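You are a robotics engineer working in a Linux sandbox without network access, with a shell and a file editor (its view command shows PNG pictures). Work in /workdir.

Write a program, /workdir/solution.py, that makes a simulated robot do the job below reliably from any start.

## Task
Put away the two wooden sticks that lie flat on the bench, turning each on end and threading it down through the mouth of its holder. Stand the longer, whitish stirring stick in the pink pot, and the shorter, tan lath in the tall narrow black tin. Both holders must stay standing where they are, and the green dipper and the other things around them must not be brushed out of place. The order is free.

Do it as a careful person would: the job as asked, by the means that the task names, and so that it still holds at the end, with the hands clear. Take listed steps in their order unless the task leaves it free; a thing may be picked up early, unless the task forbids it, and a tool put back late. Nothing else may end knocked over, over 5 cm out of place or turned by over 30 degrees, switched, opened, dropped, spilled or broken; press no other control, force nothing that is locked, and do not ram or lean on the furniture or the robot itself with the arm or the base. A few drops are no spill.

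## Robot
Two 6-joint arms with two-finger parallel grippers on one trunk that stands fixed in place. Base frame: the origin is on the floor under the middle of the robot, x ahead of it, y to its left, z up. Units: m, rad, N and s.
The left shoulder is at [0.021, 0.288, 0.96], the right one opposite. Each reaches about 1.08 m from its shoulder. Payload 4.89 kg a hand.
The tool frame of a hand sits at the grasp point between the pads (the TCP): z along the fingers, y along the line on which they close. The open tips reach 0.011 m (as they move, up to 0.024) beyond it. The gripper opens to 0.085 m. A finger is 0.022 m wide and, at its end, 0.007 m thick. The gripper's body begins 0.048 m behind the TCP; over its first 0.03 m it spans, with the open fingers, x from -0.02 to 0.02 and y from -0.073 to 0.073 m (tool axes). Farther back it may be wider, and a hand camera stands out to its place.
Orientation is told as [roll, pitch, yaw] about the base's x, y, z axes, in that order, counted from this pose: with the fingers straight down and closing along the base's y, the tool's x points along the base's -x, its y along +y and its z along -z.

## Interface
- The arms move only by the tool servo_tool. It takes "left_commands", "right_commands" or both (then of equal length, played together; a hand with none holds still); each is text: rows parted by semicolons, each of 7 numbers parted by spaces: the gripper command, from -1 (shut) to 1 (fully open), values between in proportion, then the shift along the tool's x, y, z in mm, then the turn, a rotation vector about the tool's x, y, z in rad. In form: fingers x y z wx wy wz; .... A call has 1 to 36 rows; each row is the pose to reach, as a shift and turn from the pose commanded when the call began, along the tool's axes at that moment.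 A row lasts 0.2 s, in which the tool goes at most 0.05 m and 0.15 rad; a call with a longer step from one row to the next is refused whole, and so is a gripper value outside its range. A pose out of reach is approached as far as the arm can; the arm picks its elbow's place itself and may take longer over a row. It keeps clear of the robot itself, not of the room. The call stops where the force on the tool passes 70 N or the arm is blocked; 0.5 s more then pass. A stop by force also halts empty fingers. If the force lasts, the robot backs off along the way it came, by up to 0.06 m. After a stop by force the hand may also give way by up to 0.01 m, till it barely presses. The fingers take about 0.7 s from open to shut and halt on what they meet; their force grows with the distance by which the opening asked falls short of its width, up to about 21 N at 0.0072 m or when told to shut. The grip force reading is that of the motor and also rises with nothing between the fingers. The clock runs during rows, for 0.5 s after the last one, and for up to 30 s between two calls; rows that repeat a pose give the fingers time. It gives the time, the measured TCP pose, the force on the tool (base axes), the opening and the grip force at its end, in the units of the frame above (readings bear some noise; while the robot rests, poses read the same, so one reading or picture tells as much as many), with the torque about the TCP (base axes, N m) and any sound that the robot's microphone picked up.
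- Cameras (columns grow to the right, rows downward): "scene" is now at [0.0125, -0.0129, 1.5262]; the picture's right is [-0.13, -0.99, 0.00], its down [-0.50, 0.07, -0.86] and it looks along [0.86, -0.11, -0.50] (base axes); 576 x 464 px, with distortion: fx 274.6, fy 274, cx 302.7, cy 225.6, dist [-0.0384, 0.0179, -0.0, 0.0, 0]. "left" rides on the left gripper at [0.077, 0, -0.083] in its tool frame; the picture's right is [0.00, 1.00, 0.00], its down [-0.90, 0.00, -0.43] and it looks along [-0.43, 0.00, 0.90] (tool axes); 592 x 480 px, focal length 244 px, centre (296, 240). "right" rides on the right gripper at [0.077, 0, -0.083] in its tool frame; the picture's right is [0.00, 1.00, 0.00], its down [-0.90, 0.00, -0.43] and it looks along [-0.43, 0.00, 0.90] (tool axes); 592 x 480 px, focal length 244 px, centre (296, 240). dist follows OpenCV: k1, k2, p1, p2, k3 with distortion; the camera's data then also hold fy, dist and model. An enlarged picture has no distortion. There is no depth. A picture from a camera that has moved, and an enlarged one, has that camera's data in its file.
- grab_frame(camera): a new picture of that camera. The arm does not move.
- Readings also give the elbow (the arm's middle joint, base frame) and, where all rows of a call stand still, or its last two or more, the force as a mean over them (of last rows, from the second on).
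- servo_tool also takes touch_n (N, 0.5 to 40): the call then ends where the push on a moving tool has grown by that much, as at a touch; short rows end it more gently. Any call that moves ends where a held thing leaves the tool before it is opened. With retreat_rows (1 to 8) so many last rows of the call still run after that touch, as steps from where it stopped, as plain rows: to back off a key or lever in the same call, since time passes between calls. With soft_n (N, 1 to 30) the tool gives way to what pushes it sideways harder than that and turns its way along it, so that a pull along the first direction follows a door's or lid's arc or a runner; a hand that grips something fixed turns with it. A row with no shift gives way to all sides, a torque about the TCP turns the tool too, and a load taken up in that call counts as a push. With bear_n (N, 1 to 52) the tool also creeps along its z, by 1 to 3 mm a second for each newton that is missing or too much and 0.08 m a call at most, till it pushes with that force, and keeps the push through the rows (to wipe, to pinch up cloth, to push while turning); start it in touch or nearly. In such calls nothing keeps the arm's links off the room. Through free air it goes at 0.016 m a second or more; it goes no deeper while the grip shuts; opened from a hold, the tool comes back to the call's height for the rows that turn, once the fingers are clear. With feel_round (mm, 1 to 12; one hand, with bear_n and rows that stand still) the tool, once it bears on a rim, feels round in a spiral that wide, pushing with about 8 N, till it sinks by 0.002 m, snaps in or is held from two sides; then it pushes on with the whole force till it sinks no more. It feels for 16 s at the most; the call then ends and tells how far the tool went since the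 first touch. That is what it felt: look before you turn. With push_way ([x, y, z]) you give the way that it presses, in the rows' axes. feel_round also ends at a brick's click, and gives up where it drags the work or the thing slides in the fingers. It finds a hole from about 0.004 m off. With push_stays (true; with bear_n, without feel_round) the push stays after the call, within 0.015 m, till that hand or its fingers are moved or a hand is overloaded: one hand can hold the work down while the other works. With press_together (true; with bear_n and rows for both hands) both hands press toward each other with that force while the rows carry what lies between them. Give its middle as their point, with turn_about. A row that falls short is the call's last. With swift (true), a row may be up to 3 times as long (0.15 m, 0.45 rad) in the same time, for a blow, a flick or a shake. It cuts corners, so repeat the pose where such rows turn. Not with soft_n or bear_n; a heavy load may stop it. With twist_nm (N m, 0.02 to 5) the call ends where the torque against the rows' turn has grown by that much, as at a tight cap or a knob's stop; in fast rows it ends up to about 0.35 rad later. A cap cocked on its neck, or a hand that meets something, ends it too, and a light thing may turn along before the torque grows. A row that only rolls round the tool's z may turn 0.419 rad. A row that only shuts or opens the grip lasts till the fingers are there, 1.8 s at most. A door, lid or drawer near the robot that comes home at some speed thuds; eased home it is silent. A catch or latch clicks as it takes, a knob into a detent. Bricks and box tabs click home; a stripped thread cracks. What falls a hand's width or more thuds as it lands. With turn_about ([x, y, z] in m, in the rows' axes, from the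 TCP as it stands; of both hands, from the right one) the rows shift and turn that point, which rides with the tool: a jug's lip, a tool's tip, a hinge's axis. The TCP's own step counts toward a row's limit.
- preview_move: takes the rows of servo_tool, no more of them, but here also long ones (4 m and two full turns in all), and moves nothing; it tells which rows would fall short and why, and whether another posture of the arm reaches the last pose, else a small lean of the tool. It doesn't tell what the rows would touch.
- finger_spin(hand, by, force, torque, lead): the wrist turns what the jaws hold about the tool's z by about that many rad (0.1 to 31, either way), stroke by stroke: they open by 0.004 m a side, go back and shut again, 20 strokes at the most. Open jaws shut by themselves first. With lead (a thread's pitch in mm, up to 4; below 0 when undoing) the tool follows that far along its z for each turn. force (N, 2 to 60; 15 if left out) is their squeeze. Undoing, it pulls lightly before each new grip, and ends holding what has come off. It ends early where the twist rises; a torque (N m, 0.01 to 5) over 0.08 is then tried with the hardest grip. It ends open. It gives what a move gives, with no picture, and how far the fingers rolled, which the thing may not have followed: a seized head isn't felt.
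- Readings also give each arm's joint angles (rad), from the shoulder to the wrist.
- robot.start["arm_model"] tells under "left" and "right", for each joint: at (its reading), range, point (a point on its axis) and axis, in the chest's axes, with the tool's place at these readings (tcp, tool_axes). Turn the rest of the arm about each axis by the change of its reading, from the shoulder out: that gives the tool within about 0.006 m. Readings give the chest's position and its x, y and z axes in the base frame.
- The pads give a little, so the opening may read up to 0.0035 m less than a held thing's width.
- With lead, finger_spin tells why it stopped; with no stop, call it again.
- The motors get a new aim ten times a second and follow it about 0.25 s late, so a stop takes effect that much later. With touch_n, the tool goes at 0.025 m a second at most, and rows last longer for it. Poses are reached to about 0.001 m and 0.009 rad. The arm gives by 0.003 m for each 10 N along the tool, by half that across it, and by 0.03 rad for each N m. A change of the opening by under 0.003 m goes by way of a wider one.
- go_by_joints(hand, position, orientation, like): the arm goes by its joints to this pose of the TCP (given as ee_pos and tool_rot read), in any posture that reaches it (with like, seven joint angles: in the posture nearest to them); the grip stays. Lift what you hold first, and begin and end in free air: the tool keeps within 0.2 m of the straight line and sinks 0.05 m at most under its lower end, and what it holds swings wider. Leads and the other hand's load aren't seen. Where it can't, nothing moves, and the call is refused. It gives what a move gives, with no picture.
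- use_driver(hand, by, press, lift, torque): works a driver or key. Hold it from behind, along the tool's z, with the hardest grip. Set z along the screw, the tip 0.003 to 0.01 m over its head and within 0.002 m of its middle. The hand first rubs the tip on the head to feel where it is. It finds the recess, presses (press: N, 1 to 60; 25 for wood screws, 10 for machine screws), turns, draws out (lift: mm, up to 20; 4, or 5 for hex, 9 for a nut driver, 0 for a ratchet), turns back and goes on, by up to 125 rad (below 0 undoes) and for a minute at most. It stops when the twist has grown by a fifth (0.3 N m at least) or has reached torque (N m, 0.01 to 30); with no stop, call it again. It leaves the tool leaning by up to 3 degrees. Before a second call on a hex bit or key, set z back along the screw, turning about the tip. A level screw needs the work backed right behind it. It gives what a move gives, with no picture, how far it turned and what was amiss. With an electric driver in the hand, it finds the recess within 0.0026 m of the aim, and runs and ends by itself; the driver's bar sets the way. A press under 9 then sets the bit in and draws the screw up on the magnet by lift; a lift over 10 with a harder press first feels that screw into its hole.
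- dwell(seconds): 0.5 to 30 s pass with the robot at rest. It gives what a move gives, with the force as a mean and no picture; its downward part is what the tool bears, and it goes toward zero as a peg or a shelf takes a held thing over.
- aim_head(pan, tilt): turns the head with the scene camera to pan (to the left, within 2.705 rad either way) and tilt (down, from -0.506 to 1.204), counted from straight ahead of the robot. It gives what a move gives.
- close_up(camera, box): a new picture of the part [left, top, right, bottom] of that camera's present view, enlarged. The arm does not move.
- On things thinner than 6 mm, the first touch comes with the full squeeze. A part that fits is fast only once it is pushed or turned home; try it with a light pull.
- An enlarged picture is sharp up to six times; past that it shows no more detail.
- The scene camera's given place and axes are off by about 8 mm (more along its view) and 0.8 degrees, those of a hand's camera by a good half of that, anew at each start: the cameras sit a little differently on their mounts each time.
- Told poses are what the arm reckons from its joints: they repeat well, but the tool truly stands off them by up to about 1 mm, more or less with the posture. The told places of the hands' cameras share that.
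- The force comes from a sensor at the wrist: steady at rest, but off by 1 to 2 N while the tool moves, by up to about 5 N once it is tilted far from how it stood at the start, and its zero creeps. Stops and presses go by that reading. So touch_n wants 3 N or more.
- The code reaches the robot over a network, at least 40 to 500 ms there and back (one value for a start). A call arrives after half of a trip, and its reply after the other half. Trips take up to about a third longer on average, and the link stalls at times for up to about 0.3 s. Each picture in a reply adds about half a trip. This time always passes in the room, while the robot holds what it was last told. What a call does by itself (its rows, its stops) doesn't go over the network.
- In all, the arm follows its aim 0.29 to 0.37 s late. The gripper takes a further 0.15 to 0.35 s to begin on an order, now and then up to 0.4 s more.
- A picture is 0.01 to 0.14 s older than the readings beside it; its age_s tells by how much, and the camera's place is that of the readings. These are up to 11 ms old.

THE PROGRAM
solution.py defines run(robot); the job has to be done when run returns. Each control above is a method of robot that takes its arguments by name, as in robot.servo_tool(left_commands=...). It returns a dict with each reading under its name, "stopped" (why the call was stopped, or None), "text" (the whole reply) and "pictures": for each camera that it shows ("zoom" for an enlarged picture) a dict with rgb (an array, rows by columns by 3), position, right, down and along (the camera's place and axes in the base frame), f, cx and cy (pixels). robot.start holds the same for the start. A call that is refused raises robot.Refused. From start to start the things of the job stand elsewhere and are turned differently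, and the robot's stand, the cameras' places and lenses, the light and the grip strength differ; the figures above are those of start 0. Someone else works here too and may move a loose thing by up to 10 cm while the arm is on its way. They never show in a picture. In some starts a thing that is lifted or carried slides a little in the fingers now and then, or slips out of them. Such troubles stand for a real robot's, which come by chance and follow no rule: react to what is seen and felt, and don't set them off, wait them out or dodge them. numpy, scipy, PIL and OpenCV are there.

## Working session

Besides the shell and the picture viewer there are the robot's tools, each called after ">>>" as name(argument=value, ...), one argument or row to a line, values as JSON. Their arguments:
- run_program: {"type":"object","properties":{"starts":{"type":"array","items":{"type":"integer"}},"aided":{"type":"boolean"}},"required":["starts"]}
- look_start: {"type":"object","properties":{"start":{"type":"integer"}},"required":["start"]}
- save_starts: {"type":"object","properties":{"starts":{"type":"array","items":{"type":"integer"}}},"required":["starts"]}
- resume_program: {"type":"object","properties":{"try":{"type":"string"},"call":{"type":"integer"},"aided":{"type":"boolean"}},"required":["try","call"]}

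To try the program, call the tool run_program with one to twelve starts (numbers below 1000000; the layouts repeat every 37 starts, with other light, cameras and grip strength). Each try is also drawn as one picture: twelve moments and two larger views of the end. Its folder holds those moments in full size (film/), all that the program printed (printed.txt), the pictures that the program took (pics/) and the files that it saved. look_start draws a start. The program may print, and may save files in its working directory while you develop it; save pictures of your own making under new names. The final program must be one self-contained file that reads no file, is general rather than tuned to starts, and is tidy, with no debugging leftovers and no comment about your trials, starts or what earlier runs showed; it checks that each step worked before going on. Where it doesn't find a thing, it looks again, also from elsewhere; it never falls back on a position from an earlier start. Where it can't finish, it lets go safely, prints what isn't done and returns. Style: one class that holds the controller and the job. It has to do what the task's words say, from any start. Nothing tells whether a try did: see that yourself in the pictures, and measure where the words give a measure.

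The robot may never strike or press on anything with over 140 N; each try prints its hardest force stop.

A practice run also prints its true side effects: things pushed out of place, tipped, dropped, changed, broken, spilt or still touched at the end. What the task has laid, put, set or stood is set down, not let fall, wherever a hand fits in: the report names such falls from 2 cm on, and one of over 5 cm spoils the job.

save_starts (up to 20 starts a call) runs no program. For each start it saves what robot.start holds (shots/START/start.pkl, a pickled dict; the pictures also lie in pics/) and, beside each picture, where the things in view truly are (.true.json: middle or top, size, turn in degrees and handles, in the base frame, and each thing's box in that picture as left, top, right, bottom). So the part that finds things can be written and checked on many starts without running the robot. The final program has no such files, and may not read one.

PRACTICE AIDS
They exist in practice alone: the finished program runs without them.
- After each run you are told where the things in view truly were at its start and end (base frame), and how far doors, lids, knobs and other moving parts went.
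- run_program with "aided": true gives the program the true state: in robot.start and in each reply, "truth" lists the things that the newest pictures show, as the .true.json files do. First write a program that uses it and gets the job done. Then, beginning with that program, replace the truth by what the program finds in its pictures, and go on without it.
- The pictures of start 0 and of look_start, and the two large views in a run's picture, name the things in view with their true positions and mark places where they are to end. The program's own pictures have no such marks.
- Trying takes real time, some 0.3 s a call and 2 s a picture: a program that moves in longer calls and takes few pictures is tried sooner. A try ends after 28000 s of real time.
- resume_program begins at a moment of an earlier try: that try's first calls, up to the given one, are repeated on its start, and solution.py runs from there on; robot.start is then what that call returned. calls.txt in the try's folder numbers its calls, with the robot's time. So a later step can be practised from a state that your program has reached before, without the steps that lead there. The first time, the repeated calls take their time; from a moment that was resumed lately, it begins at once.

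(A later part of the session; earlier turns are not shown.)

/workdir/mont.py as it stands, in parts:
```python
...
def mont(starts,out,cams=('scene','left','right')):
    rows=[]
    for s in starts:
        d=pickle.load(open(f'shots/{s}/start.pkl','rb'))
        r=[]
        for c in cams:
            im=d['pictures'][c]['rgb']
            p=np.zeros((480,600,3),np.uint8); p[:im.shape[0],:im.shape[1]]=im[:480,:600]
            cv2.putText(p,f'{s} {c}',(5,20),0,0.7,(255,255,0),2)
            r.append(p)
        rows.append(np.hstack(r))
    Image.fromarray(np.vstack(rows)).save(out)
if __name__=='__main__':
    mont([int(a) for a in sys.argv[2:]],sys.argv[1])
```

View /workdir/view/a.png

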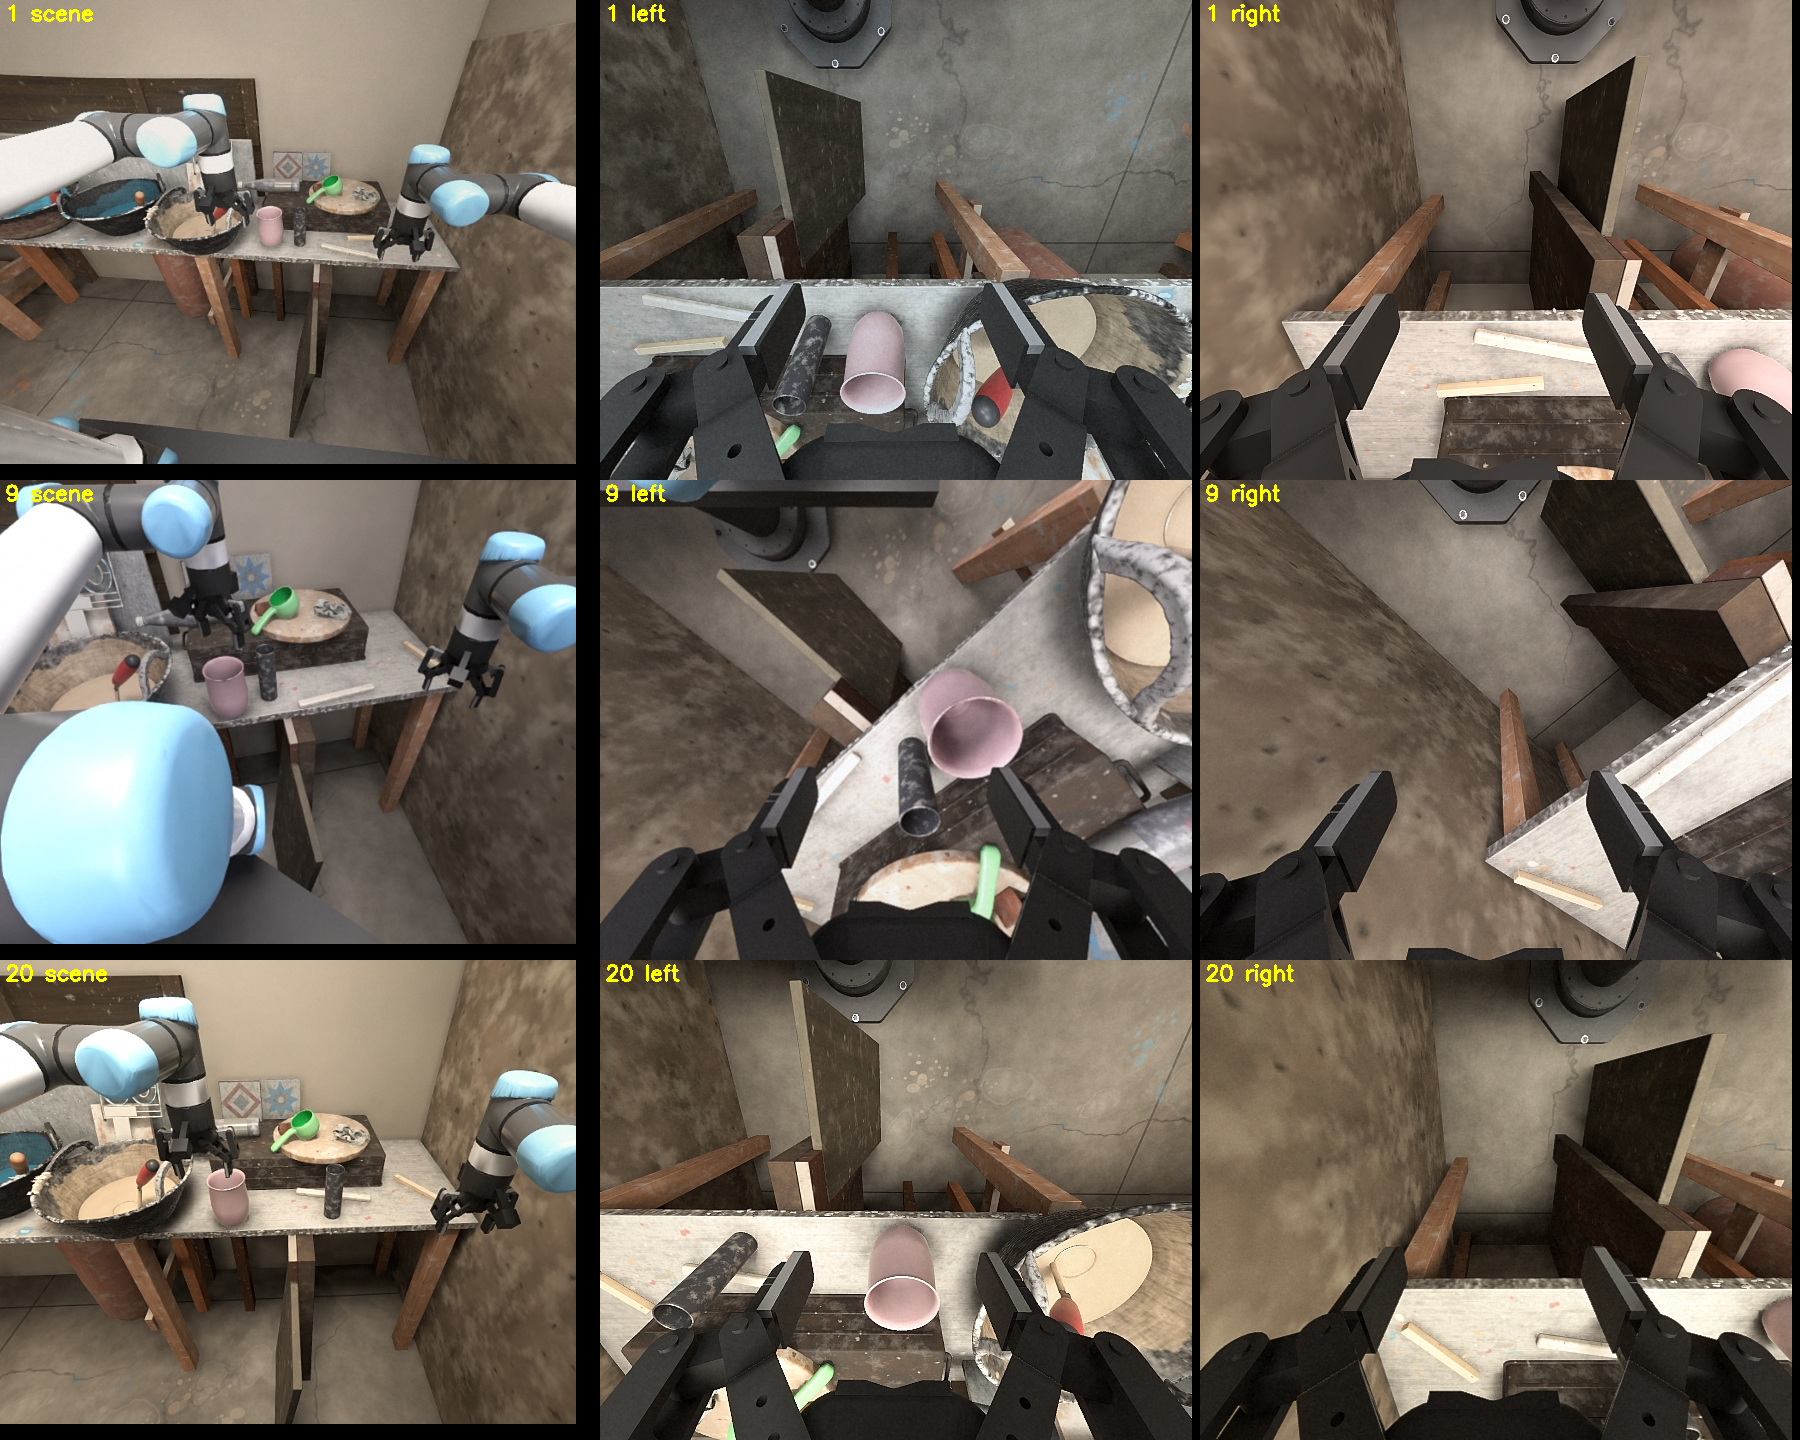

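View /workdir/view/b.png

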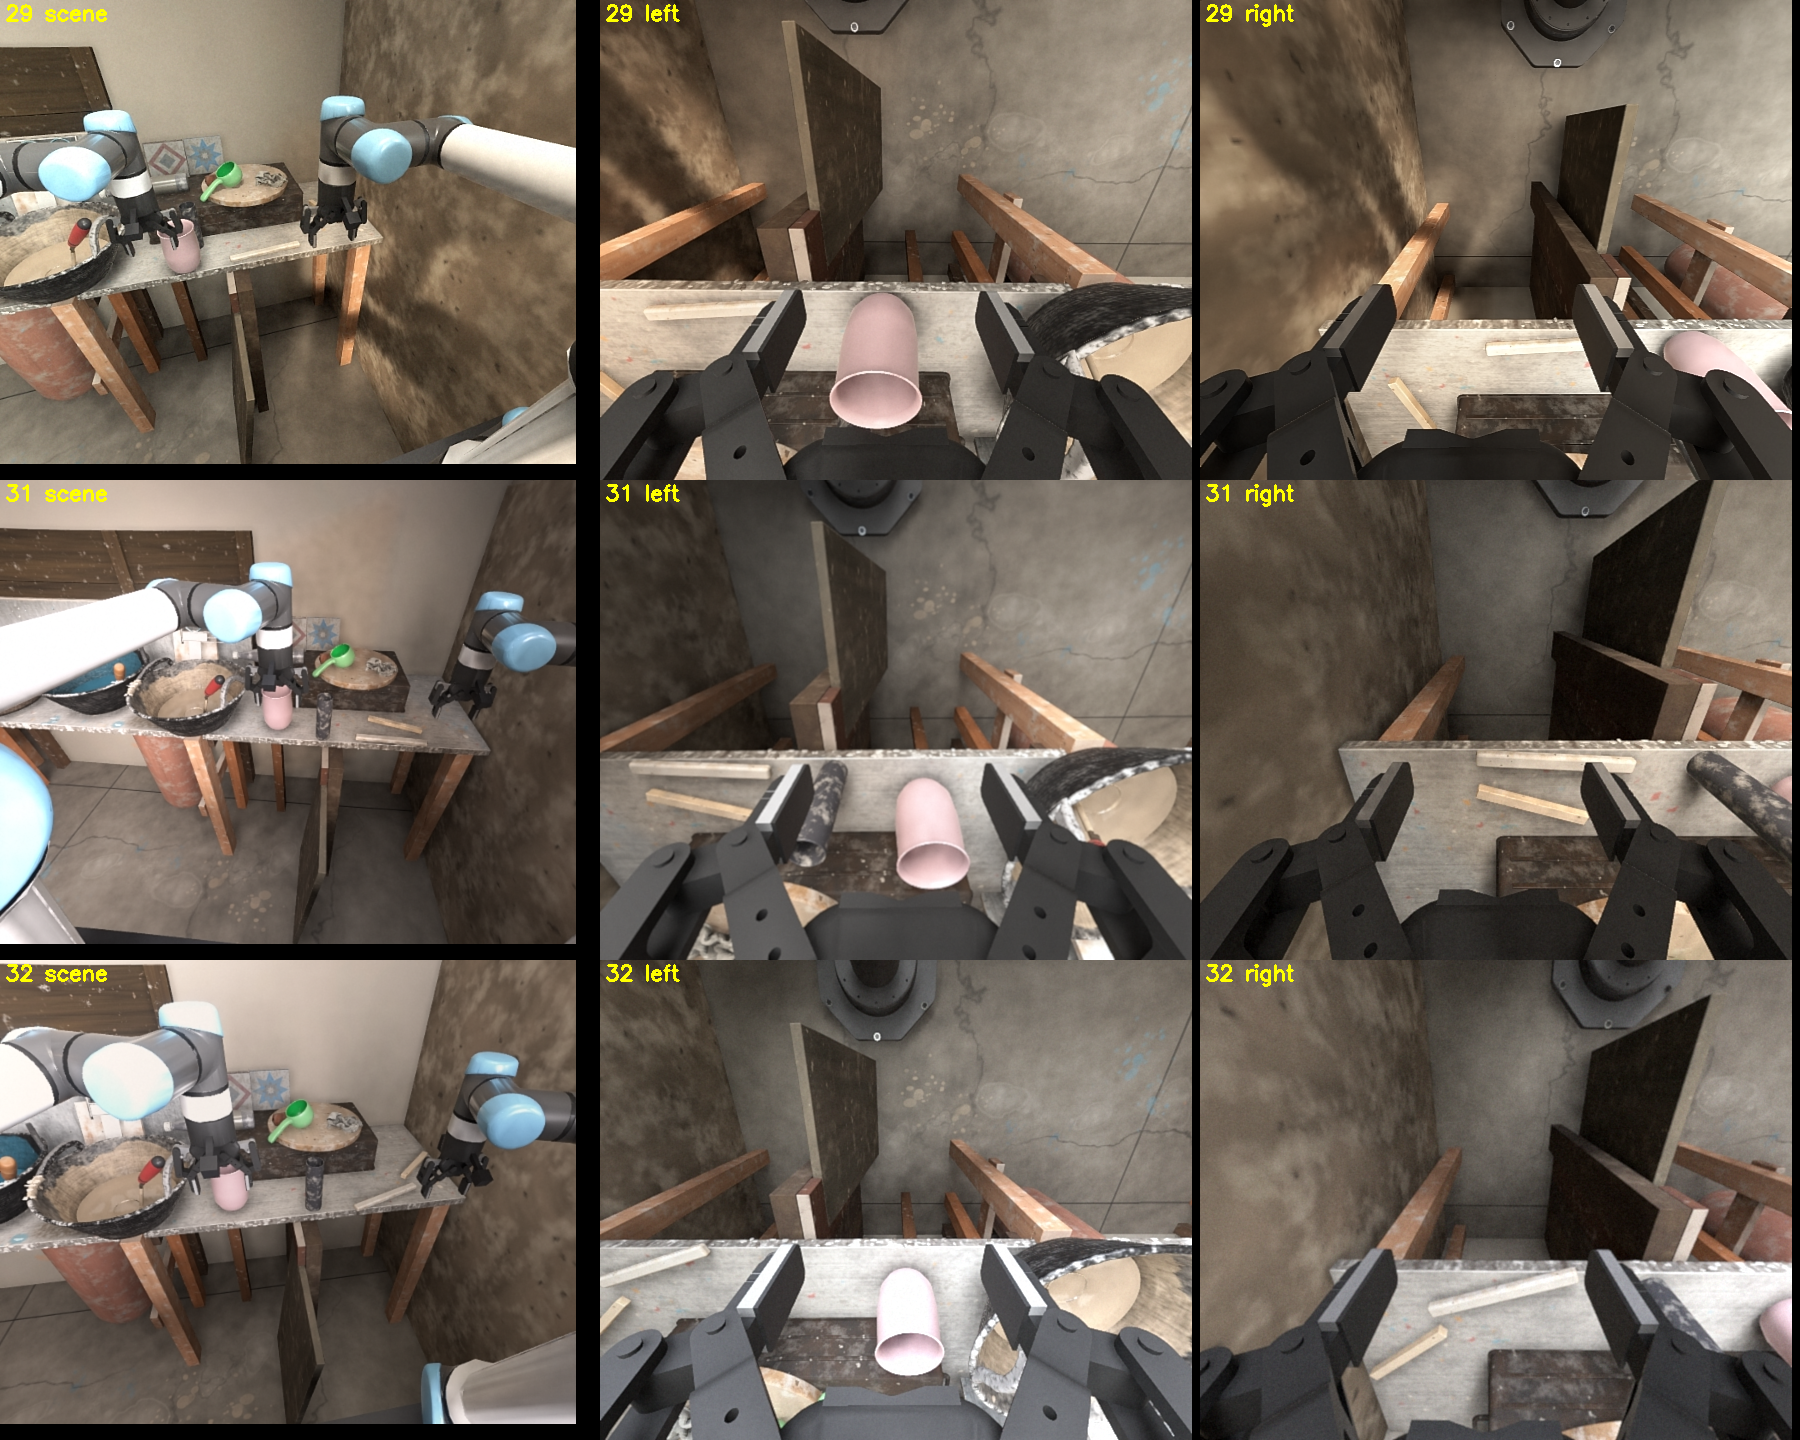

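```bash
cd /workdir; cat > solution.py <<'E'
import numpy as np, time, pickle
def run(robot):
    s=robot.start
    print(s.keys())
    n=8
    rows=';'.join(f'1 0 0 {-250*(i+1)/n:.2f} 0 0 0' for i in range(n))
    t=time.time()
    r=robot.servo_tool(left_commands=rows,right_commands=rows)
    print(time.time()-t, r.keys(), list(r['pictures'].keys())); print(r['text'])
    t=time.time()
    r=robot.aim_head(pan=-0.2,tilt=0.65)
    print(time.time()-t, list(r['pictures'].keys())); print(r['text'])
    t=time.time()
    r=robot.close_up(camera='scene',box=[170,120,410,320])
    print(time.time()-t, list(r['pictures'].keys())); print(r['text'])
    p=r['pictures']['zoom']; print({k:(v if k!='rgb' else v.shape) for k,v in p.items()})
    r=robot.close_up(camera='scene',box=[300,190,420,270])
    p=r['pictures']['zoom']; print({k:(v if k!='rgb' else v.shape) for k,v in p.items()})
    r=robot.grab_frame(camera='right')
    print(list(r['pictures'].keys())); print(r['text'])
    r=robot.close_up(camera='right',box=[196,160,396,320])
    p=r['pictures']['zoom']; print({k:(v if k!='rgb' else v.shape) for k,v in p.items()})
    t=time.time()
    r=robot.preview_move(right_commands='1 -200 0 0 0 0 0; 1 -600 0 0 0 0 0')
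    print(time.time()-t, r['text'], r.keys())
    t=time.time()
    r=robot.dwell(seconds=0.5)
    print(time.time()-t, r['text'])
    for g in (0.5,0,-0.5,-1):
        r=robot.servo_tool(right_commands=f'{g} 0 0 0 0 0 0')
        print(g, list(r['pictures'].keys()), r['right_gripper_width'], r['right_grasp_force'], r['time_s'])
    print(r.get('truth'))
E
```

```text
(no output)
```

>>> run_program(
  starts=[0],
  aided=true,
)

```text
start 0: the program ran to its end; ended at 12 s after 12 calls; force stops 0; side effects: none; picture: runs/003_start0/film.png
truly, at the start (base frame, m): stirring stick middle [0.832, -0.256, 0.858], turned -86.0 degrees; wooden lath middle [0.805, -0.474, 0.858], turned -167.0 degrees; dark tin top [0.714, 0.031, 0.854], turned -118.0 degrees; green dipper middle [0.952, -0.028, 1.014], turned 122.0 degrees; tall tin middle [0.714, 0.031, 0.935], turned -118.0 degrees; pink pot middle [0.773, 0.151, 0.925], turned -4.0 degrees; ladle middle [0.731, 0.431, 0.973], turned 99.0 degrees; rusty corner iron middle [1.008, 0.005, 1.016], turned -78.0 degrees; grey rag middle [0.949, -0.214, 1.017], turned -120.0 degrees; grey bottle middle [1.024, 0.247, 1.008], turned -176.0 degrees; slurry basin middle [0.783, 0.497, 0.959], turned -90.0 degrees
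truly, at the end (base frame, m): stirring stick middle [0.832, -0.256, 0.858], turned -86.0 degrees; wooden lath middle [0.805, -0.474, 0.858], turned -167.0 degrees; dark tin top [0.714, 0.031, 0.854], turned -118.0 degrees; green dipper middle [0.952, -0.028, 1.014], turned 122.0 degrees; tall tin middle [0.714, 0.031, 0.935], turned -118.0 degrees; pink pot middle [0.773, 0.151, 0.925], turned -4.0 degrees
.5143]), 'right': array([-0.1982, -0.9802,  0.    ]), 'down': array([-0.5913,  0.1196, -0.7976]), 'along': array([ 0.7817, -0.1581, -0.6033]), 'f': 1308.9, 'cx': 12.6, 'cy': 209.0, 'age_s': 0.027, 'rgb': (461, 576, 3)}
['right']
taken
{'position': array([ 0.4799, -0.3532,  1.4595]), 'right': array([0.0034, 1.    , 0.0014]), 'down': array([ 0.9031, -0.0036,  0.4294]), 'along': array([ 4.294e-01, -3.000e-04, -9.031e-01]), 'f': 721.1, 'cx': 296.0, 'cy': 240.0, 'age_s': 0.038, 'rgb': (480, 592, 3)}
0.2259976863861084 right hand would fall short: row 1, 2 (row 1: joint 3 at its end (1 is at the shoulder); short by 0.101 m and 0.0 rad; no clear posture reaches the last pose from here) dict_keys(['stopped', 'text', 'right hand would fall short', 'truth', 'pictures'])
0.5659732818603516 time_s: 6.3
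left_ee_pos: [0.5979, 0.1218, 1.3295]
left_tool_rot: [0.0, 0.0, 0.0]
left_force: [0.4, -0.2, -0.2]
left_mean force: [0.38, 0.16, -0.33]
left_wrist_torque: [0.03, 0.06, -0.01]
left_gripper_width: 0.0852
left_grasp_force: 0.1
left_joint angles: [0.286, 0.438, 0.0, 0.517, 0.955, 1.571, 0.286]
left_elbow: [0.2311, 0.3621, 1.345]
right_ee_pos: [0.5573, -0.3532, 1.3771]
right_tool_rot: [0.0, 0.002, -0.002]
right_force: [0.7, -0.8, 0.4]
right_mean force: [0.29, -0.71, 0.15]
right_wrist_torque: [0.11, 0.11, -0.01]
right_gripper_width: 0.0852
right_grasp_force: 0.0
right_joint angles: [-0.138, 0.176, 0.0, 0.733, 0.908, 1.571, -0.134]
right_elbow: [0.1349, -0.4229, 1.378]
chest position: [-0.0001, 0.0001, 0.9599]
chest axes: [[1.0, 0.0, 0.0], [0.0, 1.0, 0.0], [0.0, 0.0, 1.0]]
head pan, tilt: [-0.199, 0.648]
0.5 [] 0.0641 0.0 7.7
0 [] 0.042 0.2 9.3
-0.5 [] 0.0211 0.1 10.7
-1 [] 0.0 16.1 12.2
[{'name': 'stirring stick', 'centre': [0.832, -0.256, 0.858], 'size': [0.25, 0.026, 0.017], 'yaw': -86.0, 'tilt': 0, 'foot_top_z': [0.85, 0.867]}, {'name': 'wooden lath', 'centre': [0.805, -0.474, 0.858], 'size': [0.2, 0.02, 0.016], 'yaw': -167.0, 'tilt': 0, 'foot_top_z': [0.85, 0.866]}, {'name': 'dark tin', 'top': [0.714, 0.031, 0.854], 'size': [0.034, 0.034], 'yaw': -118.0}, {'name': 'green dipper', 'centre': [0.952, -0.028, 1.014], 'size': [0.191, 0.092, 0.066], 'yaw': 122.0, 'tilt': 29, 'foot_top_z': [0.935, 1.093]}, {'name': 'tall tin', 'centre': [0.714, 0.031, 0.935], 'size': [0.052, 0.052, 0.17], 'yaw': -118.0, 'tilt': 0, 'foot_top_z': [0.85, 1.02]}, {'name': 'pink pot', 'centre': [0.773, 0.151, 0.925], 'size': [0.11, 0.107, 0.151], 'yaw': -4.0, 'tilt': 0, 'foot_top_z': [0.85, 1.001]}]
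```

```bash
cd /workdir; ls -R runs/003_start0 | head -70; head -c 5000 runs/003_start0/printed.txt; cat runs/003_start0/calls.txt
```

```text
runs/003_start0:
calls.txt
film
film.png
pics
printed.txt
solution.py

runs/003_start0/film:
00_0s.png
01_0s.png
02_5s.png
03_5s.png
04_5s.png
05_5s.png
06_11s.png
07_11s.png
08_11s.png
09_11s.png
10_12s.png
11_12s.png

runs/003_start0/pics:
000_left.json
000_left.png
000_right.json
000_right.png
000_scene.json
000_scene.png
003_zoom.json
003_zoom.png
004_zoom.json
004_zoom.png
005_right.json
005_right.png
006_zoom.json
006_zoom.png
dict_keys(['stopped', 'text', 'time_s', 'left_ee_pos', 'left_tool_rot', 'left_force', 'left_wrist_torque', 'left_gripper_width', 'left_grasp_force', 'left_joint angles', 'left_elbow', 'right_ee_pos', 'right_tool_rot', 'right_force', 'right_wrist_torque', 'right_gripper_width', 'right_grasp_force', 'right_joint angles', 'right_elbow', 'chest position', 'chest axes', 'head pan, tilt', 'truth', 'pictures', 'arm_model'])
0.9504530429840088 dict_keys(['stopped', 'text', 'time_s', 'left_ee_pos', 'left_tool_rot', 'left_force', 'left_wrist_torque', 'left_gripper_width', 'left_grasp_force', 'left_joint angles', 'left_elbow', 'right_ee_pos', 'right_tool_rot', 'right_force', 'right_wrist_torque', 'right_gripper_width', 'right_grasp_force', 'right_joint angles', 'right_elbow', "left joints allow a turn about the tool's z of", "right joints allow a turn about the tool's z of", 'chest position', 'chest axes', 'head pan, tilt', 'truth', 'pictures']) []
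time_s: 2.5
left_ee_pos: [0.598, 0.1218, 1.3296]
left_tool_rot: [0.0, 0.0, 0.0]
left_force: [0.0, 0.2, -0.1]
left_wrist_torque: [-0.03, -0.01, -0.01]
left_gripper_width: 0.0852
left_grasp_force: 0.2
left_joint angles: [0.286, 0.436, 0.0, 0.518, 0.956, 1.571, 0.286]
left_elbow: [0.2311, 0.3621, 1.345]
right_ee_pos: [0.5573, -0.3532, 1.3771]
right_tool_rot: [0.0, 0.0, -0.002]
right_force: [0.1, -0.7, 0.1]
right_wrist_torque: [0.12, 0.01, -0.01]
right_gripper_width: 0.0852
right_grasp_force: 0.1
right_joint angles: [-0.136, 0.175, 0.0, 0.735, 0.909, 1.571, -0.134]
right_elbow: [0.1339, -0.4229, 1.3792]
left joints allow a turn about the tool's z of: [3.316, -2.618]
right joints allow a turn about the tool's z of: [3.142, -2.793]
chest position: [-0.0, 0.0001, 0.9599]
chest axes: [[1.0, 0.0, -0.0001], [0.0, 1.0, 0.0], [0.0001, 0.0, 1.0]]
head pan, tilt: [-0.131, 0.525]
0.3968033790588379 []
time_s: 3.8
left_ee_pos: [0.5979, 0.1218, 1.3295]
left_tool_rot: [0.0, 0.0, 0.0]
left_force: [0.8, 0.0, -0.4]
left_wrist_torque: [-0.01, 0.11, -0.01]
left_gripper_width: 0.0852
left_grasp_force: 0.2
left_joint angles: [0.286, 0.438, 0.0, 0.517, 0.955, 1.571, 0.286]
left_elbow: [0.2311, 0.3621, 1.345]
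right_ee_pos: [0.5573, -0.3532, 1.3771]
right_tool_rot: [0.0, 0.002, -0.002]
right_force: [0.3, -0.4, 0.1]
right_wrist_torque: [0.07, 0.04, -0.02]
right_gripper_width: 0.0852
right_grasp_force: 0.0
right_joint angles: [-0.138, 0.176, 0.0, 0.733, 0.908, 1.571, -0.134]
right_elbow: [0.1349, -0.4229, 1.378]
chest position: [-0.0001, 0.0001, 0.9599]
chest axes: [[1.0, 0.0, 0.0], [0.0, 1.0, 0.0], [0.0, 0.0, 1.0]]
head pan, tilt: [-0.199, 0.648]
0.6428859233856201 ['zoom']
2.27 times; it has an f, cx and cy of its own
{'position': array([ 0.0073, -0.0189,  1.5143]), 'right': array([-0.1982, -0.9802,  0.    ]), 'down': array([-0.5913,  0.1196, -0.7976]), 'along': array([ 0.7817, -0.1581, -0.6032]), 'f': 624.0, 'cx': 317.3, 'cy': 243.3, 'age_s': 0.026, 'rgb': (461, 576, 3)}
{'position': array([ 0.0073, -0.0189,  1.5143]), 'right': array([-0.1982, -0.9802,  0.    ]), 'down': array([-0.5913,  0.1196, -0.7976]), 'along': array([ 0.7817, -0.1581, -0.6033]), 'f': 1308.9, 'cx': 12.6, 'cy': 209.0, 'age_s': 0.027, 'rgb': (461, 576, 3)}
['right']
taken
{'position': array([ 0.4799, -0.3532,  1.4595]), 'right': array([0.0034, 1.    , 0.0014]), 'down': array([ 0.9031, -0.0036,  0.4294]), 'along': array([ 4.294e-01, -3.000e-04, -9.031e-01]), 'f': 721.1, 'cx': 296.0, 'cy': 240.0, 'age_s': 0.038, 'rgb': (480, 592, 3)}
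0.2259976863861084 right hand would fall short: row 1, 2 (row 1: joint 3 at its end (1 is at the shoulder); short by 0.101 m and 0.0 rad; no clear posture reaches the last pose from here) dict_keys(['stopped', 'text', 'right hand would fall short', 'truth', 'pictures'])
0.5659732818603516 time_s: 6.3
left_ee_pos: [0.5979, 0.1218, 1.3295]
left_tool_rot: [0.0, 0.0, 0.0]
left_force: [0.4, -0.2, -0.2]
left_mean force: [0.38, 0.16, -0.33]
left_wrist_torque: [0.03, 0.06, -0.01]
left_gripper_width: 0.0852
left_grasp_force: 0.1
left_joint angles: [0.286, 0.438, 0.0, 0.517, 0.955, 1.571, 0.286]
left_elbow: [0.2311, 0.3621, 1.345]
right_ee_pos: [0.5573, -0.3532, 1.3771]
right_tool_rot: [0.0, 0.002, -0.002]
right_force: [0.7, -0.8, 0.4]
right_mean force: [0.29, -0.71, 0.15]
right_wrist_torque: [0.11, 0.11, -0.01]
right_gripper_width: 0.0852
right_grasp_force: 0.0
right_joint angles: [-0.138, 0.176, 0.0, 0.733, 0.908, 1.571, -0.134]
right_elbow: [0.1349, -0.4229, 1.378]
chest position: [-0.0001, 0.0001, 0.9599]
chest axes: [[1.0, 0.0, 0.0], [0.0, 1.0, 0.0], [0.0, 0.0, 1.0]]
head pan, tilt: [-0.199, 0.648]
0.5 [] 0.0641 0.0 7.7
0 [] 0.042 0.2 9.3
-0.5 [] 0.0211 0.1 10.7
-1 [] 0.0 16.1 12.2
[{'name': 'stirring stick', 'centre': [0.832, -0.256, 0.858], 'size': [0.25, 0.026, 0.017], 'yaw': -86.0, 'tilt': 0, 'foot_top_z': [0.85, 0.867]}, {'name': 'wooden lath', 'centre': [0.805, -0.474, 0.858], 'size': [0.2, 0.02, 0.016], 'yaw': -167.0, 'tilt': 0, 'foot_top_z': [0.85, 0.866]}, {'name': 'dark tin', 'top': [0.714, 0.031, 01 2.5 s servo_tool
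2 3.8 s aim_head
3 4.0 s close_up
4 4.2 s close_up
5 4.6 s grab_frame
6 4.9 s close_up
7 5.1 s preview_move
8 6.3 s dwell
9 7.7 s servo_tool
10 9.3 s servo_tool
11 10.7 s servo_tool
12 12.2 s servo_tool
```

View /workdir/runs/003_start0/film.png

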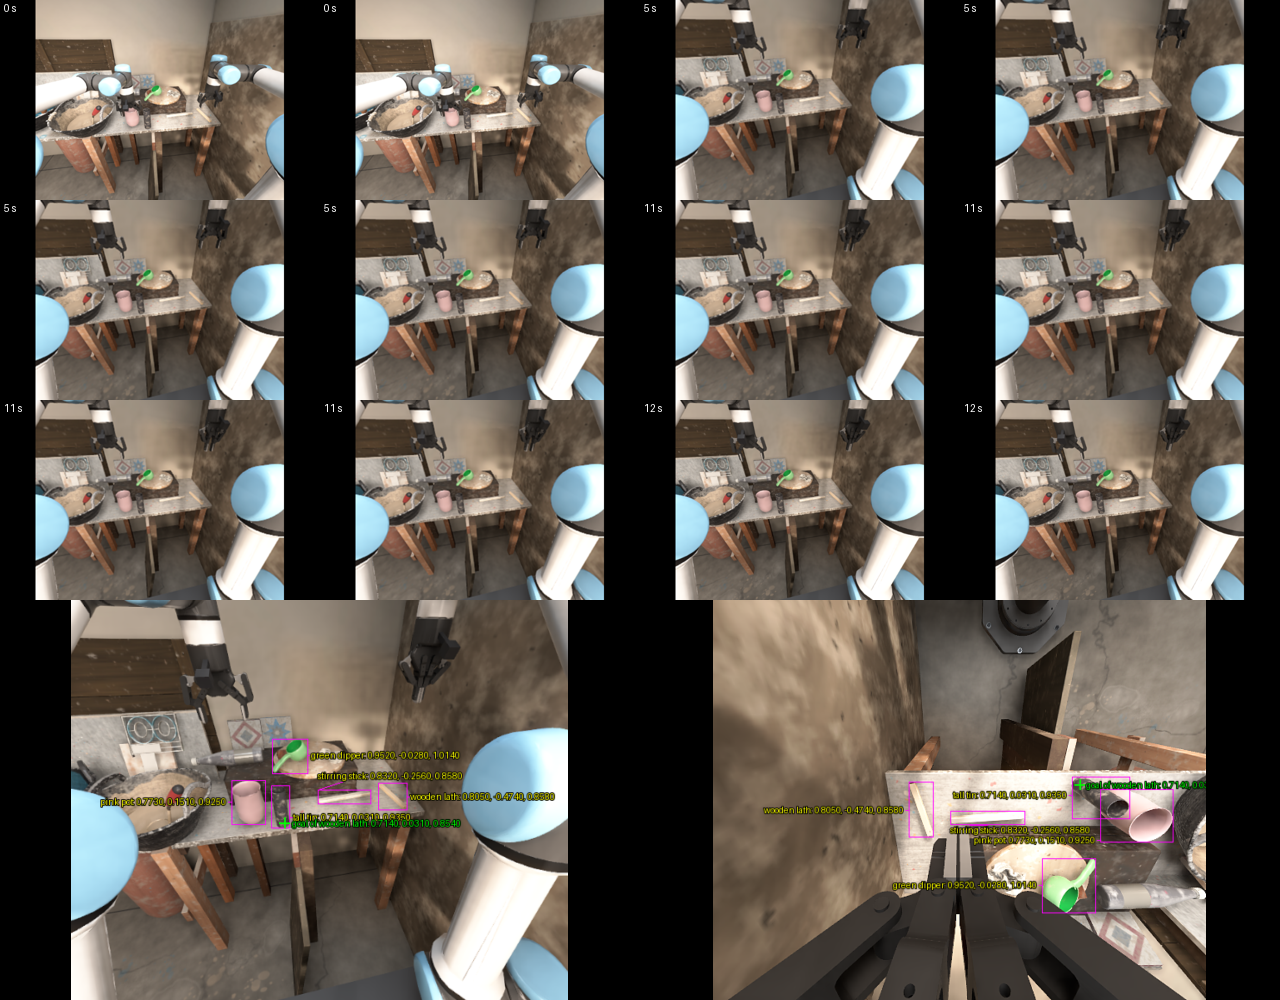

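```bash
cd /workdir; cat > cat.py <<'E'
import sys,numpy as np,cv2
from PIL import Image
def cat(files,out,cols=3,labels=None,scale=1):
    ims=[np.array(Image.open(f).convert('RGB')) if isinstance(f,str) else f for f in files]
    H=max(i.shape[0] for i in ims); W=max(i.shape[1] for i in ims)
    rows=(len(ims)+cols-1)//cols
    o=np.zeros((rows*H,cols*W,3),np.uint8)
    for k,i in enumerate(ims):
        r,c=divmod(k,cols); o[r*H:r*H+i.shape[0],c*W:c*W+i.shape[1]]=i
        t=labels[k] if labels else (files[k].split('/')[-1] if isinstance(files[k],str) else '')
        cv2.putText(o,t,(c*W+5,r*H+18),0,0.55,(255,255,0),2)
    if scale!=1: o=cv2.resize(o,None,fx=scale,fy=scale,interpolation=cv2.INTER_AREA)
    Image.fromarray(o).save(out)
if __name__=='__main__':
    cat(sys.argv[3:],sys.argv[1],int(sys.argv[2]))
E
P=runs/003_start0/pics; python3 cat.py view/a.png 2 $P/003_zoom.png $P/004_zoom.png $P/005_right.png $P/006_zoom.png
```

```text
(no output)
```

View /workdir/view/a.png

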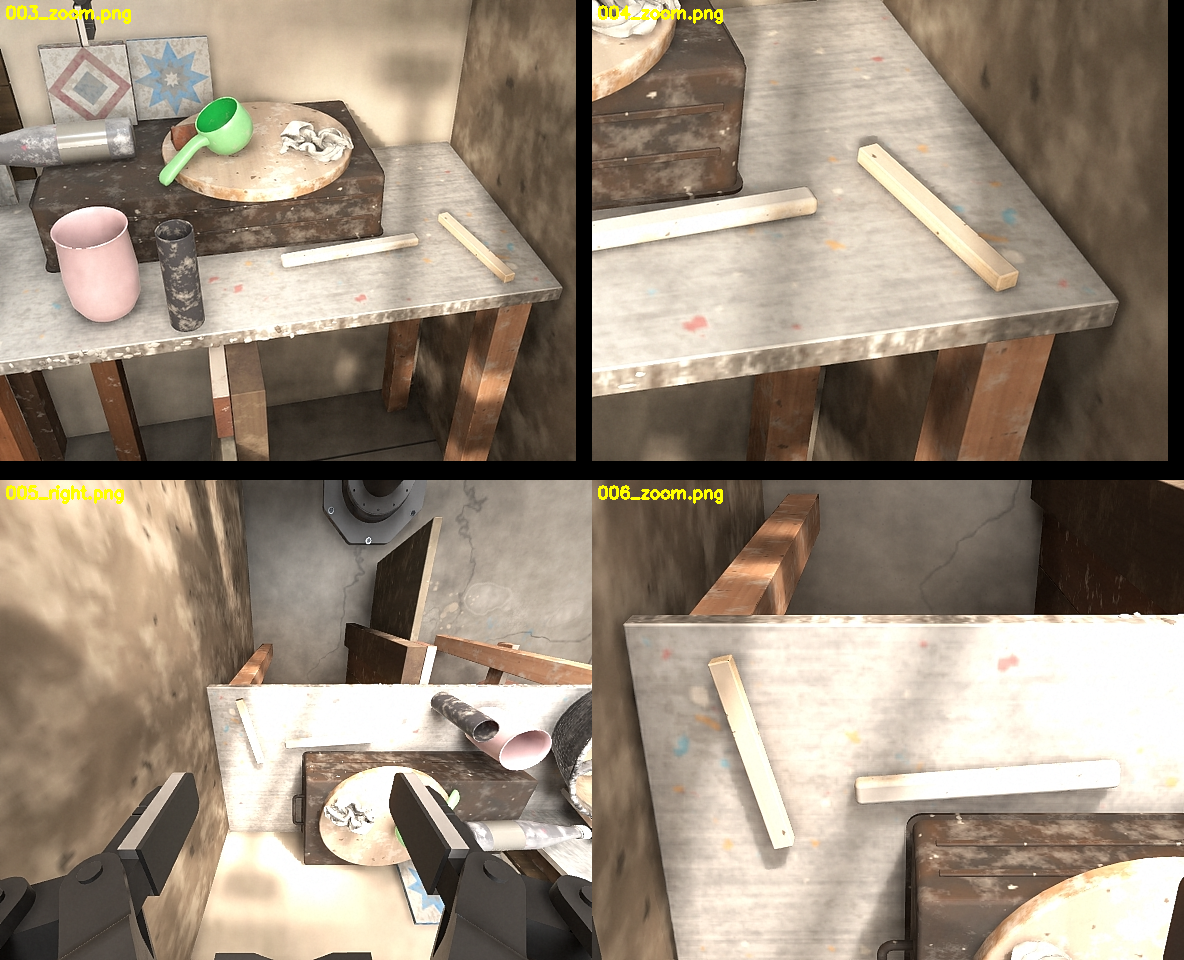

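```bash
cd /workdir; cat > common.py <<'E'
import json,pickle,numpy as np,cv2
from PIL import Image
def truth(s):
    th={}
    for c in ['scene','left','right']:
        for t in json.load(open(f'shots/{s}/pics/000_{c}.true.json'))['things']:
            th[t['name']]=t
    return th
def Rz(a):
    c,s=np.cos(a),np.sin(a); return np.array([[c,-s,0],[s,c,0],[0,0,1.]])
def room_of(th):
    d=th['green dipper']; a=np.radians(d['yaw']-122)
    R=Rz(a); t=np.array([*d['centre'][:2],0])-R@np.array([0.952,-0.028,0])
    return R,t,a
def proj(p,X):
    X=np.asarray(X,float)-p['position']
    z=X@p['along']; x=X@p['right']/z; y=X@p['down']/z
    if 'dist' in p:
        k=p['dist']; r2=x*x+y*y; g=1+k[0]*r2+k[1]*r2*r2+k[4]*r2**3; x=x*g;y=y*g
    return np.stack([p['cx']+p['f']*x,p['cy']+p.get('fy',p['f'])*y],-1),z
def loadpic(path):
    p=json.load(open(path+'.json')); p={k:(np.array(v) if isinstance(v,list) else v) for k,v in p.items()}
    p['rgb']=np.array(Image.open(path+'.png').convert('RGB')); return p
E
cat > ortho.py <<'E'
from common import *
import sys
def ortho(z,cams,x0,x1,y0,y1,res,starts=range(40)):
    xs=np.arange(x1,x0,-res); ys=np.arange(y1,y0,-res)
    X,Y=np.meshgrid(xs,ys,indexing='ij'); P=np.stack([X,Y,np.full_like(X,z)],-1)
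    st=[]
    for s in starts:
        R,t,a=room_of(truth(s)); d=pickle.load(open(f'shots/{s}/start.pkl','rb'))
        for c in cams:
            p=d['pictures'][c]; uv,dep=proj(p,P@R.T+t)
            im=cv2.remap(p['rgb'].astype(np.float32),(uv[...,0]-.5).astype(np.float32),(uv[...,1]-.5).astype(np.float32),cv2.INTER_LINEAR,borderMode=cv2.BORDER_CONSTANT,borderValue=(np.nan,)*3)
            im[dep<0.05]=np.nan
            st.append(im.astype(np.float16))
    o=np.nan_to_num(np.nanmedian(np.array(st,np.float32),0)).astype(np.uint8).copy()
    for x in np.arange(np.ceil(x0*10)/10,x1,0.1):
        r=int(round((x1-x)/res)); cv2.line(o,(0,r),(12,r),(255,255,0)); cv2.putText(o,f'{x:.1f}',(14,r+4),0,0.4,(255,255,0)); o[r,::8]=(255,0,0)
    for y in np.arange(np.ceil(y0*10)/10,y1,0.1):
        c=int(round((y1-y)/res)); cv2.putText(o,f'{y:.1f}',(c-12,24),0,0.4,(255,255,0)); o[::8,min(c,o.shape[1]-1)]=(255,0,0)
    return o
if __name__=='__main__':
    a=ortho(0.85,['right'],0.55,1.3,-0.75,0.4,0.002)
    b=ortho(0.85,['scene'],0.55,1.3,-0.75,0.4,0.002)
    c=ortho(0.0,['right'],0.55,1.3,-0.75,0.4,0.002)
    d=ortho(0.85,['left'],0.55,1.3,-0.35,0.8,0.002)
    Image.fromarray(np.vstack([np.hstack([a,b]),np.hstack([c,d])])).save('view/a.png')
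E
python3 ortho.py 2>/dev/null
python3 - <<'E'
from common import *
for s in range(37):
    th=truth(s); R,t,a=room_of(th); o=f'{s:2d} base@{np.round(-R.T@t,2)[:2]} '
    for n in ['stirring stick','wooden lath']:
        c=R.T@(np.array(th[n]['centre'])-t); y=np.radians(th[n]['yaw'])-a; h=th[n]['size'][0]/2*np.array([np.cos(y),np.sin(y),0])
        e=sorted([c+h,c-h],key=lambda p:p[0])
        o+=f'| ({e[0][0]:.3f},{e[0][1]:.3f})-({e[1][0]:.3f},{e[1][1]:.3f}) '
    for n in ['tall tin','pink pot']:
        c=R.T@(np.array(th[n]['centre'])-t); o+=f'| ({c[0]:.3f},{c[1]:.3f})'
    print(o)
E
```

```text
 0 base@[0. 0.] | (0.823,-0.131)-(0.841,-0.381) | (0.708,-0.496)-(0.902,-0.452) | (0.714,0.031)| (0.773,0.151)
 1 base@[-0.05  0.  ] | (0.699,-0.262)-(0.759,-0.020) | (0.821,-0.139)-(0.841,-0.337) | (0.775,0.073)| (0.780,0.200)
 2 base@[0.  0.1] | (0.728,-0.141)-(0.746,-0.391) | (0.825,-0.544)-(1.021,-0.502) | (0.784,0.012)| (0.773,0.148)
 3 base@[0.   0.05] | (0.678,-0.151)-(0.746,-0.391) | (0.801,-0.555)-(0.977,-0.461) | (0.780,0.026)| (0.795,0.165)
 4 base@[0. 0.] | (0.660,-0.269)-(0.842,-0.099) | (0.800,-0.354)-(0.824,-0.552) | (0.774,-0.021)| (0.780,0.169)
 5 base@[0. 0.] | (0.729,-0.106)-(0.785,-0.350) | (0.726,-0.415)-(0.900,-0.515) | (0.750,0.033)| (0.750,0.198)
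 6 base@[0.   0.05] | (0.657,-0.131)-(0.845,-0.295) | (0.695,-0.429)-(0.867,-0.533) | (0.779,0.012)| (0.803,0.179)
 7 base@[0. 0.] | (0.794,-0.322)-(0.798,-0.072) | (0.741,-0.408)-(0.941,-0.412) | (0.735,-0.026)| (0.776,0.172)
 8 base@[0.   0.05] | (0.809,-0.015)-(0.835,-0.263) | (0.800,-0.445)-(0.998,-0.465) | (0.741,0.053)| (0.758,0.172)
 9 base@[-0.    0.05] | (0.690,-0.045)-(0.720,-0.293) | (0.739,-0.558)-(0.931,-0.503) | (0.756,0.032)| (0.725,0.148)
10 base@[0.   0.05] | (0.670,-0.312)-(0.810,-0.104) | (0.889,-0.573)-(1.025,-0.427) | (0.722,-0.007)| (0.750,0.172)
11 base@[0. 0.] | (0.740,-0.285)-(0.740,-0.035) | (0.683,-0.316)-(0.811,-0.470) | (0.769,0.018)| (0.733,0.197)
12 base@[0. 0.] | (0.691,-0.106)-(0.851,-0.298) | (0.746,-0.529)-(0.912,-0.417) | (0.737,0.041)| (0.730,0.172)
13 base@[0. 0.] | (0.687,-0.304)-(0.721,-0.056) | (0.745,-0.459)-(0.941,-0.497) | (0.708,0.094)| (0.768,0.201)
14 base@[0.   0.05] | (0.731,-0.033)-(0.795,-0.275) | (0.666,-0.499)-(0.866,-0.509) | (0.774,0.024)| (0.750,0.157)
15 base@[-0.05  0.  ] | (0.743,-0.270)-(0.783,-0.024) | (0.741,-0.497)-(0.809,-0.309) | (0.744,0.044)| (0.752,0.176)
16 base@[-0.05  0.  ] | (0.692,-0.277)-(0.700,-0.027) | (0.790,-0.296)-(0.810,-0.494) | (0.764,0.052)| (0.739,0.207)
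17 base@[0. 0.] | (0.660,-0.040)-(0.848,-0.204) | (0.671,-0.331)-(0.797,-0.487) | (0.741,0.087)| (0.780,0.200)
18 base@[-0.05  0.  ] | (0.705,-0.111)-(0.807,-0.339) | (0.785,-0.390)-(0.933,-0.524) | (0.727,0.073)| (0.794,0.181)
19 base@[0. 0.] | (0.719,-0.011)-(0.813,-0.243) | (0.722,-0.442)-(0.918,-0.480) | (0.774,0.081)| (0.780,0.200)
20 base@[0. 0.] | (0.796,-0.269)-(0.848,-0.025) | (0.760,-0.510)-(0.918,-0.386) | (0.737,-0.134)| (0.733,0.173)
21 base@[0. 0.] | (0.800,-0.264)-(0.826,-0.016) | (0.885,-0.422)-(1.081,-0.460) | (0.771,0.095)| (0.780,0.200)
22 base@[0. 0.] | (0.754,-0.045)-(0.828,-0.285) | (0.838,-0.566)-(0.934,-0.392) | (0.737,0.045)| (0.780,0.200)
23 base@[0.  0.1] | (0.718,-0.303)-(0.843,-0.087) | (0.806,-0.566)-(0.924,-0.404) | (0.778,0.090)| (0.780,0.200)
24 base@[0. 0.] | (0.774,-0.355)-(0.796,-0.105) | (0.884,-0.579)-(0.916,-0.381) | (0.714,0.011)| (0.746,0.169)
25 base@[0. 0.] | (0.812,-0.003)-(0.826,-0.253) | (0.849,-0.437)-(1.035,-0.511) | (0.747,0.037)| (0.743,0.183)
26 base@[0. 0.] | (0.714,-0.330)-(0.778,-0.088) | (0.724,-0.560)-(0.808,-0.378) | (0.715,0.076)| (0.728,0.188)
27 base@[0. 0.] | (0.660,-0.206)-(0.854,-0.048) | (0.676,-0.495)-(0.800,-0.337) | (0.760,0.027)| (0.738,0.176)
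28 base@[0. 0.] | (0.732,-0.300)-(0.800,-0.060) | (0.865,-0.493)-(1.061,-0.459) | (0.739,-0.004)| (0.741,0.189)
29 base@[-0.1  0. ] | (0.702,-0.014)-(0.720,-0.264) | (0.812,-0.460)-(1.002,-0.394) | (0.820,0.094)| (0.720,0.128)
30 base@[-0.05  0.05] | (0.764,-0.012)-(0.794,-0.260) | (0.689,-0.243)-(0.713,-0.441) | (0.706,-0.021)| (0.780,0.200)
31 base@[-0.05  0.  ] | (0.689,-0.362)-(0.703,-0.112) | (0.755,-0.361)-(0.817,-0.171) | (0.706,0.004)| (0.765,0.174)
32 base@[0.  0.1] | (0.675,-0.191)-(0.757,-0.427) | (0.808,-0.409)-(0.942,-0.557) | (0.713,-0.065)| (0.769,0.187)
33 base@[0. 0.] | (0.697,-0.426)-(0.841,-0.222) | (0.888,-0.560)-(0.984,-0.386) | (0.758,0.022)| (0.739,0.170)
34 base@[0. 0.] | (0.718,-0.062)-(0.726,-0.312) | (0.655,-0.345)-(0.843,-0.413) | (0.715,0.033)| (0.791,0.182)
35 base@[0.   0.05] | (0.830,-0.251)-(0.834,-0.001) | (0.885,-0.434)-(1.083,-0.406) | (0.720,0.044)| (0.737,0.150)
36 base@[0. 0.] | (0.720,-0.253)-(0.754,-0.005) | (0.816,-0.508)-(0.848,-0.310) | (0.790,0.040)| (0.746,0.161)
```

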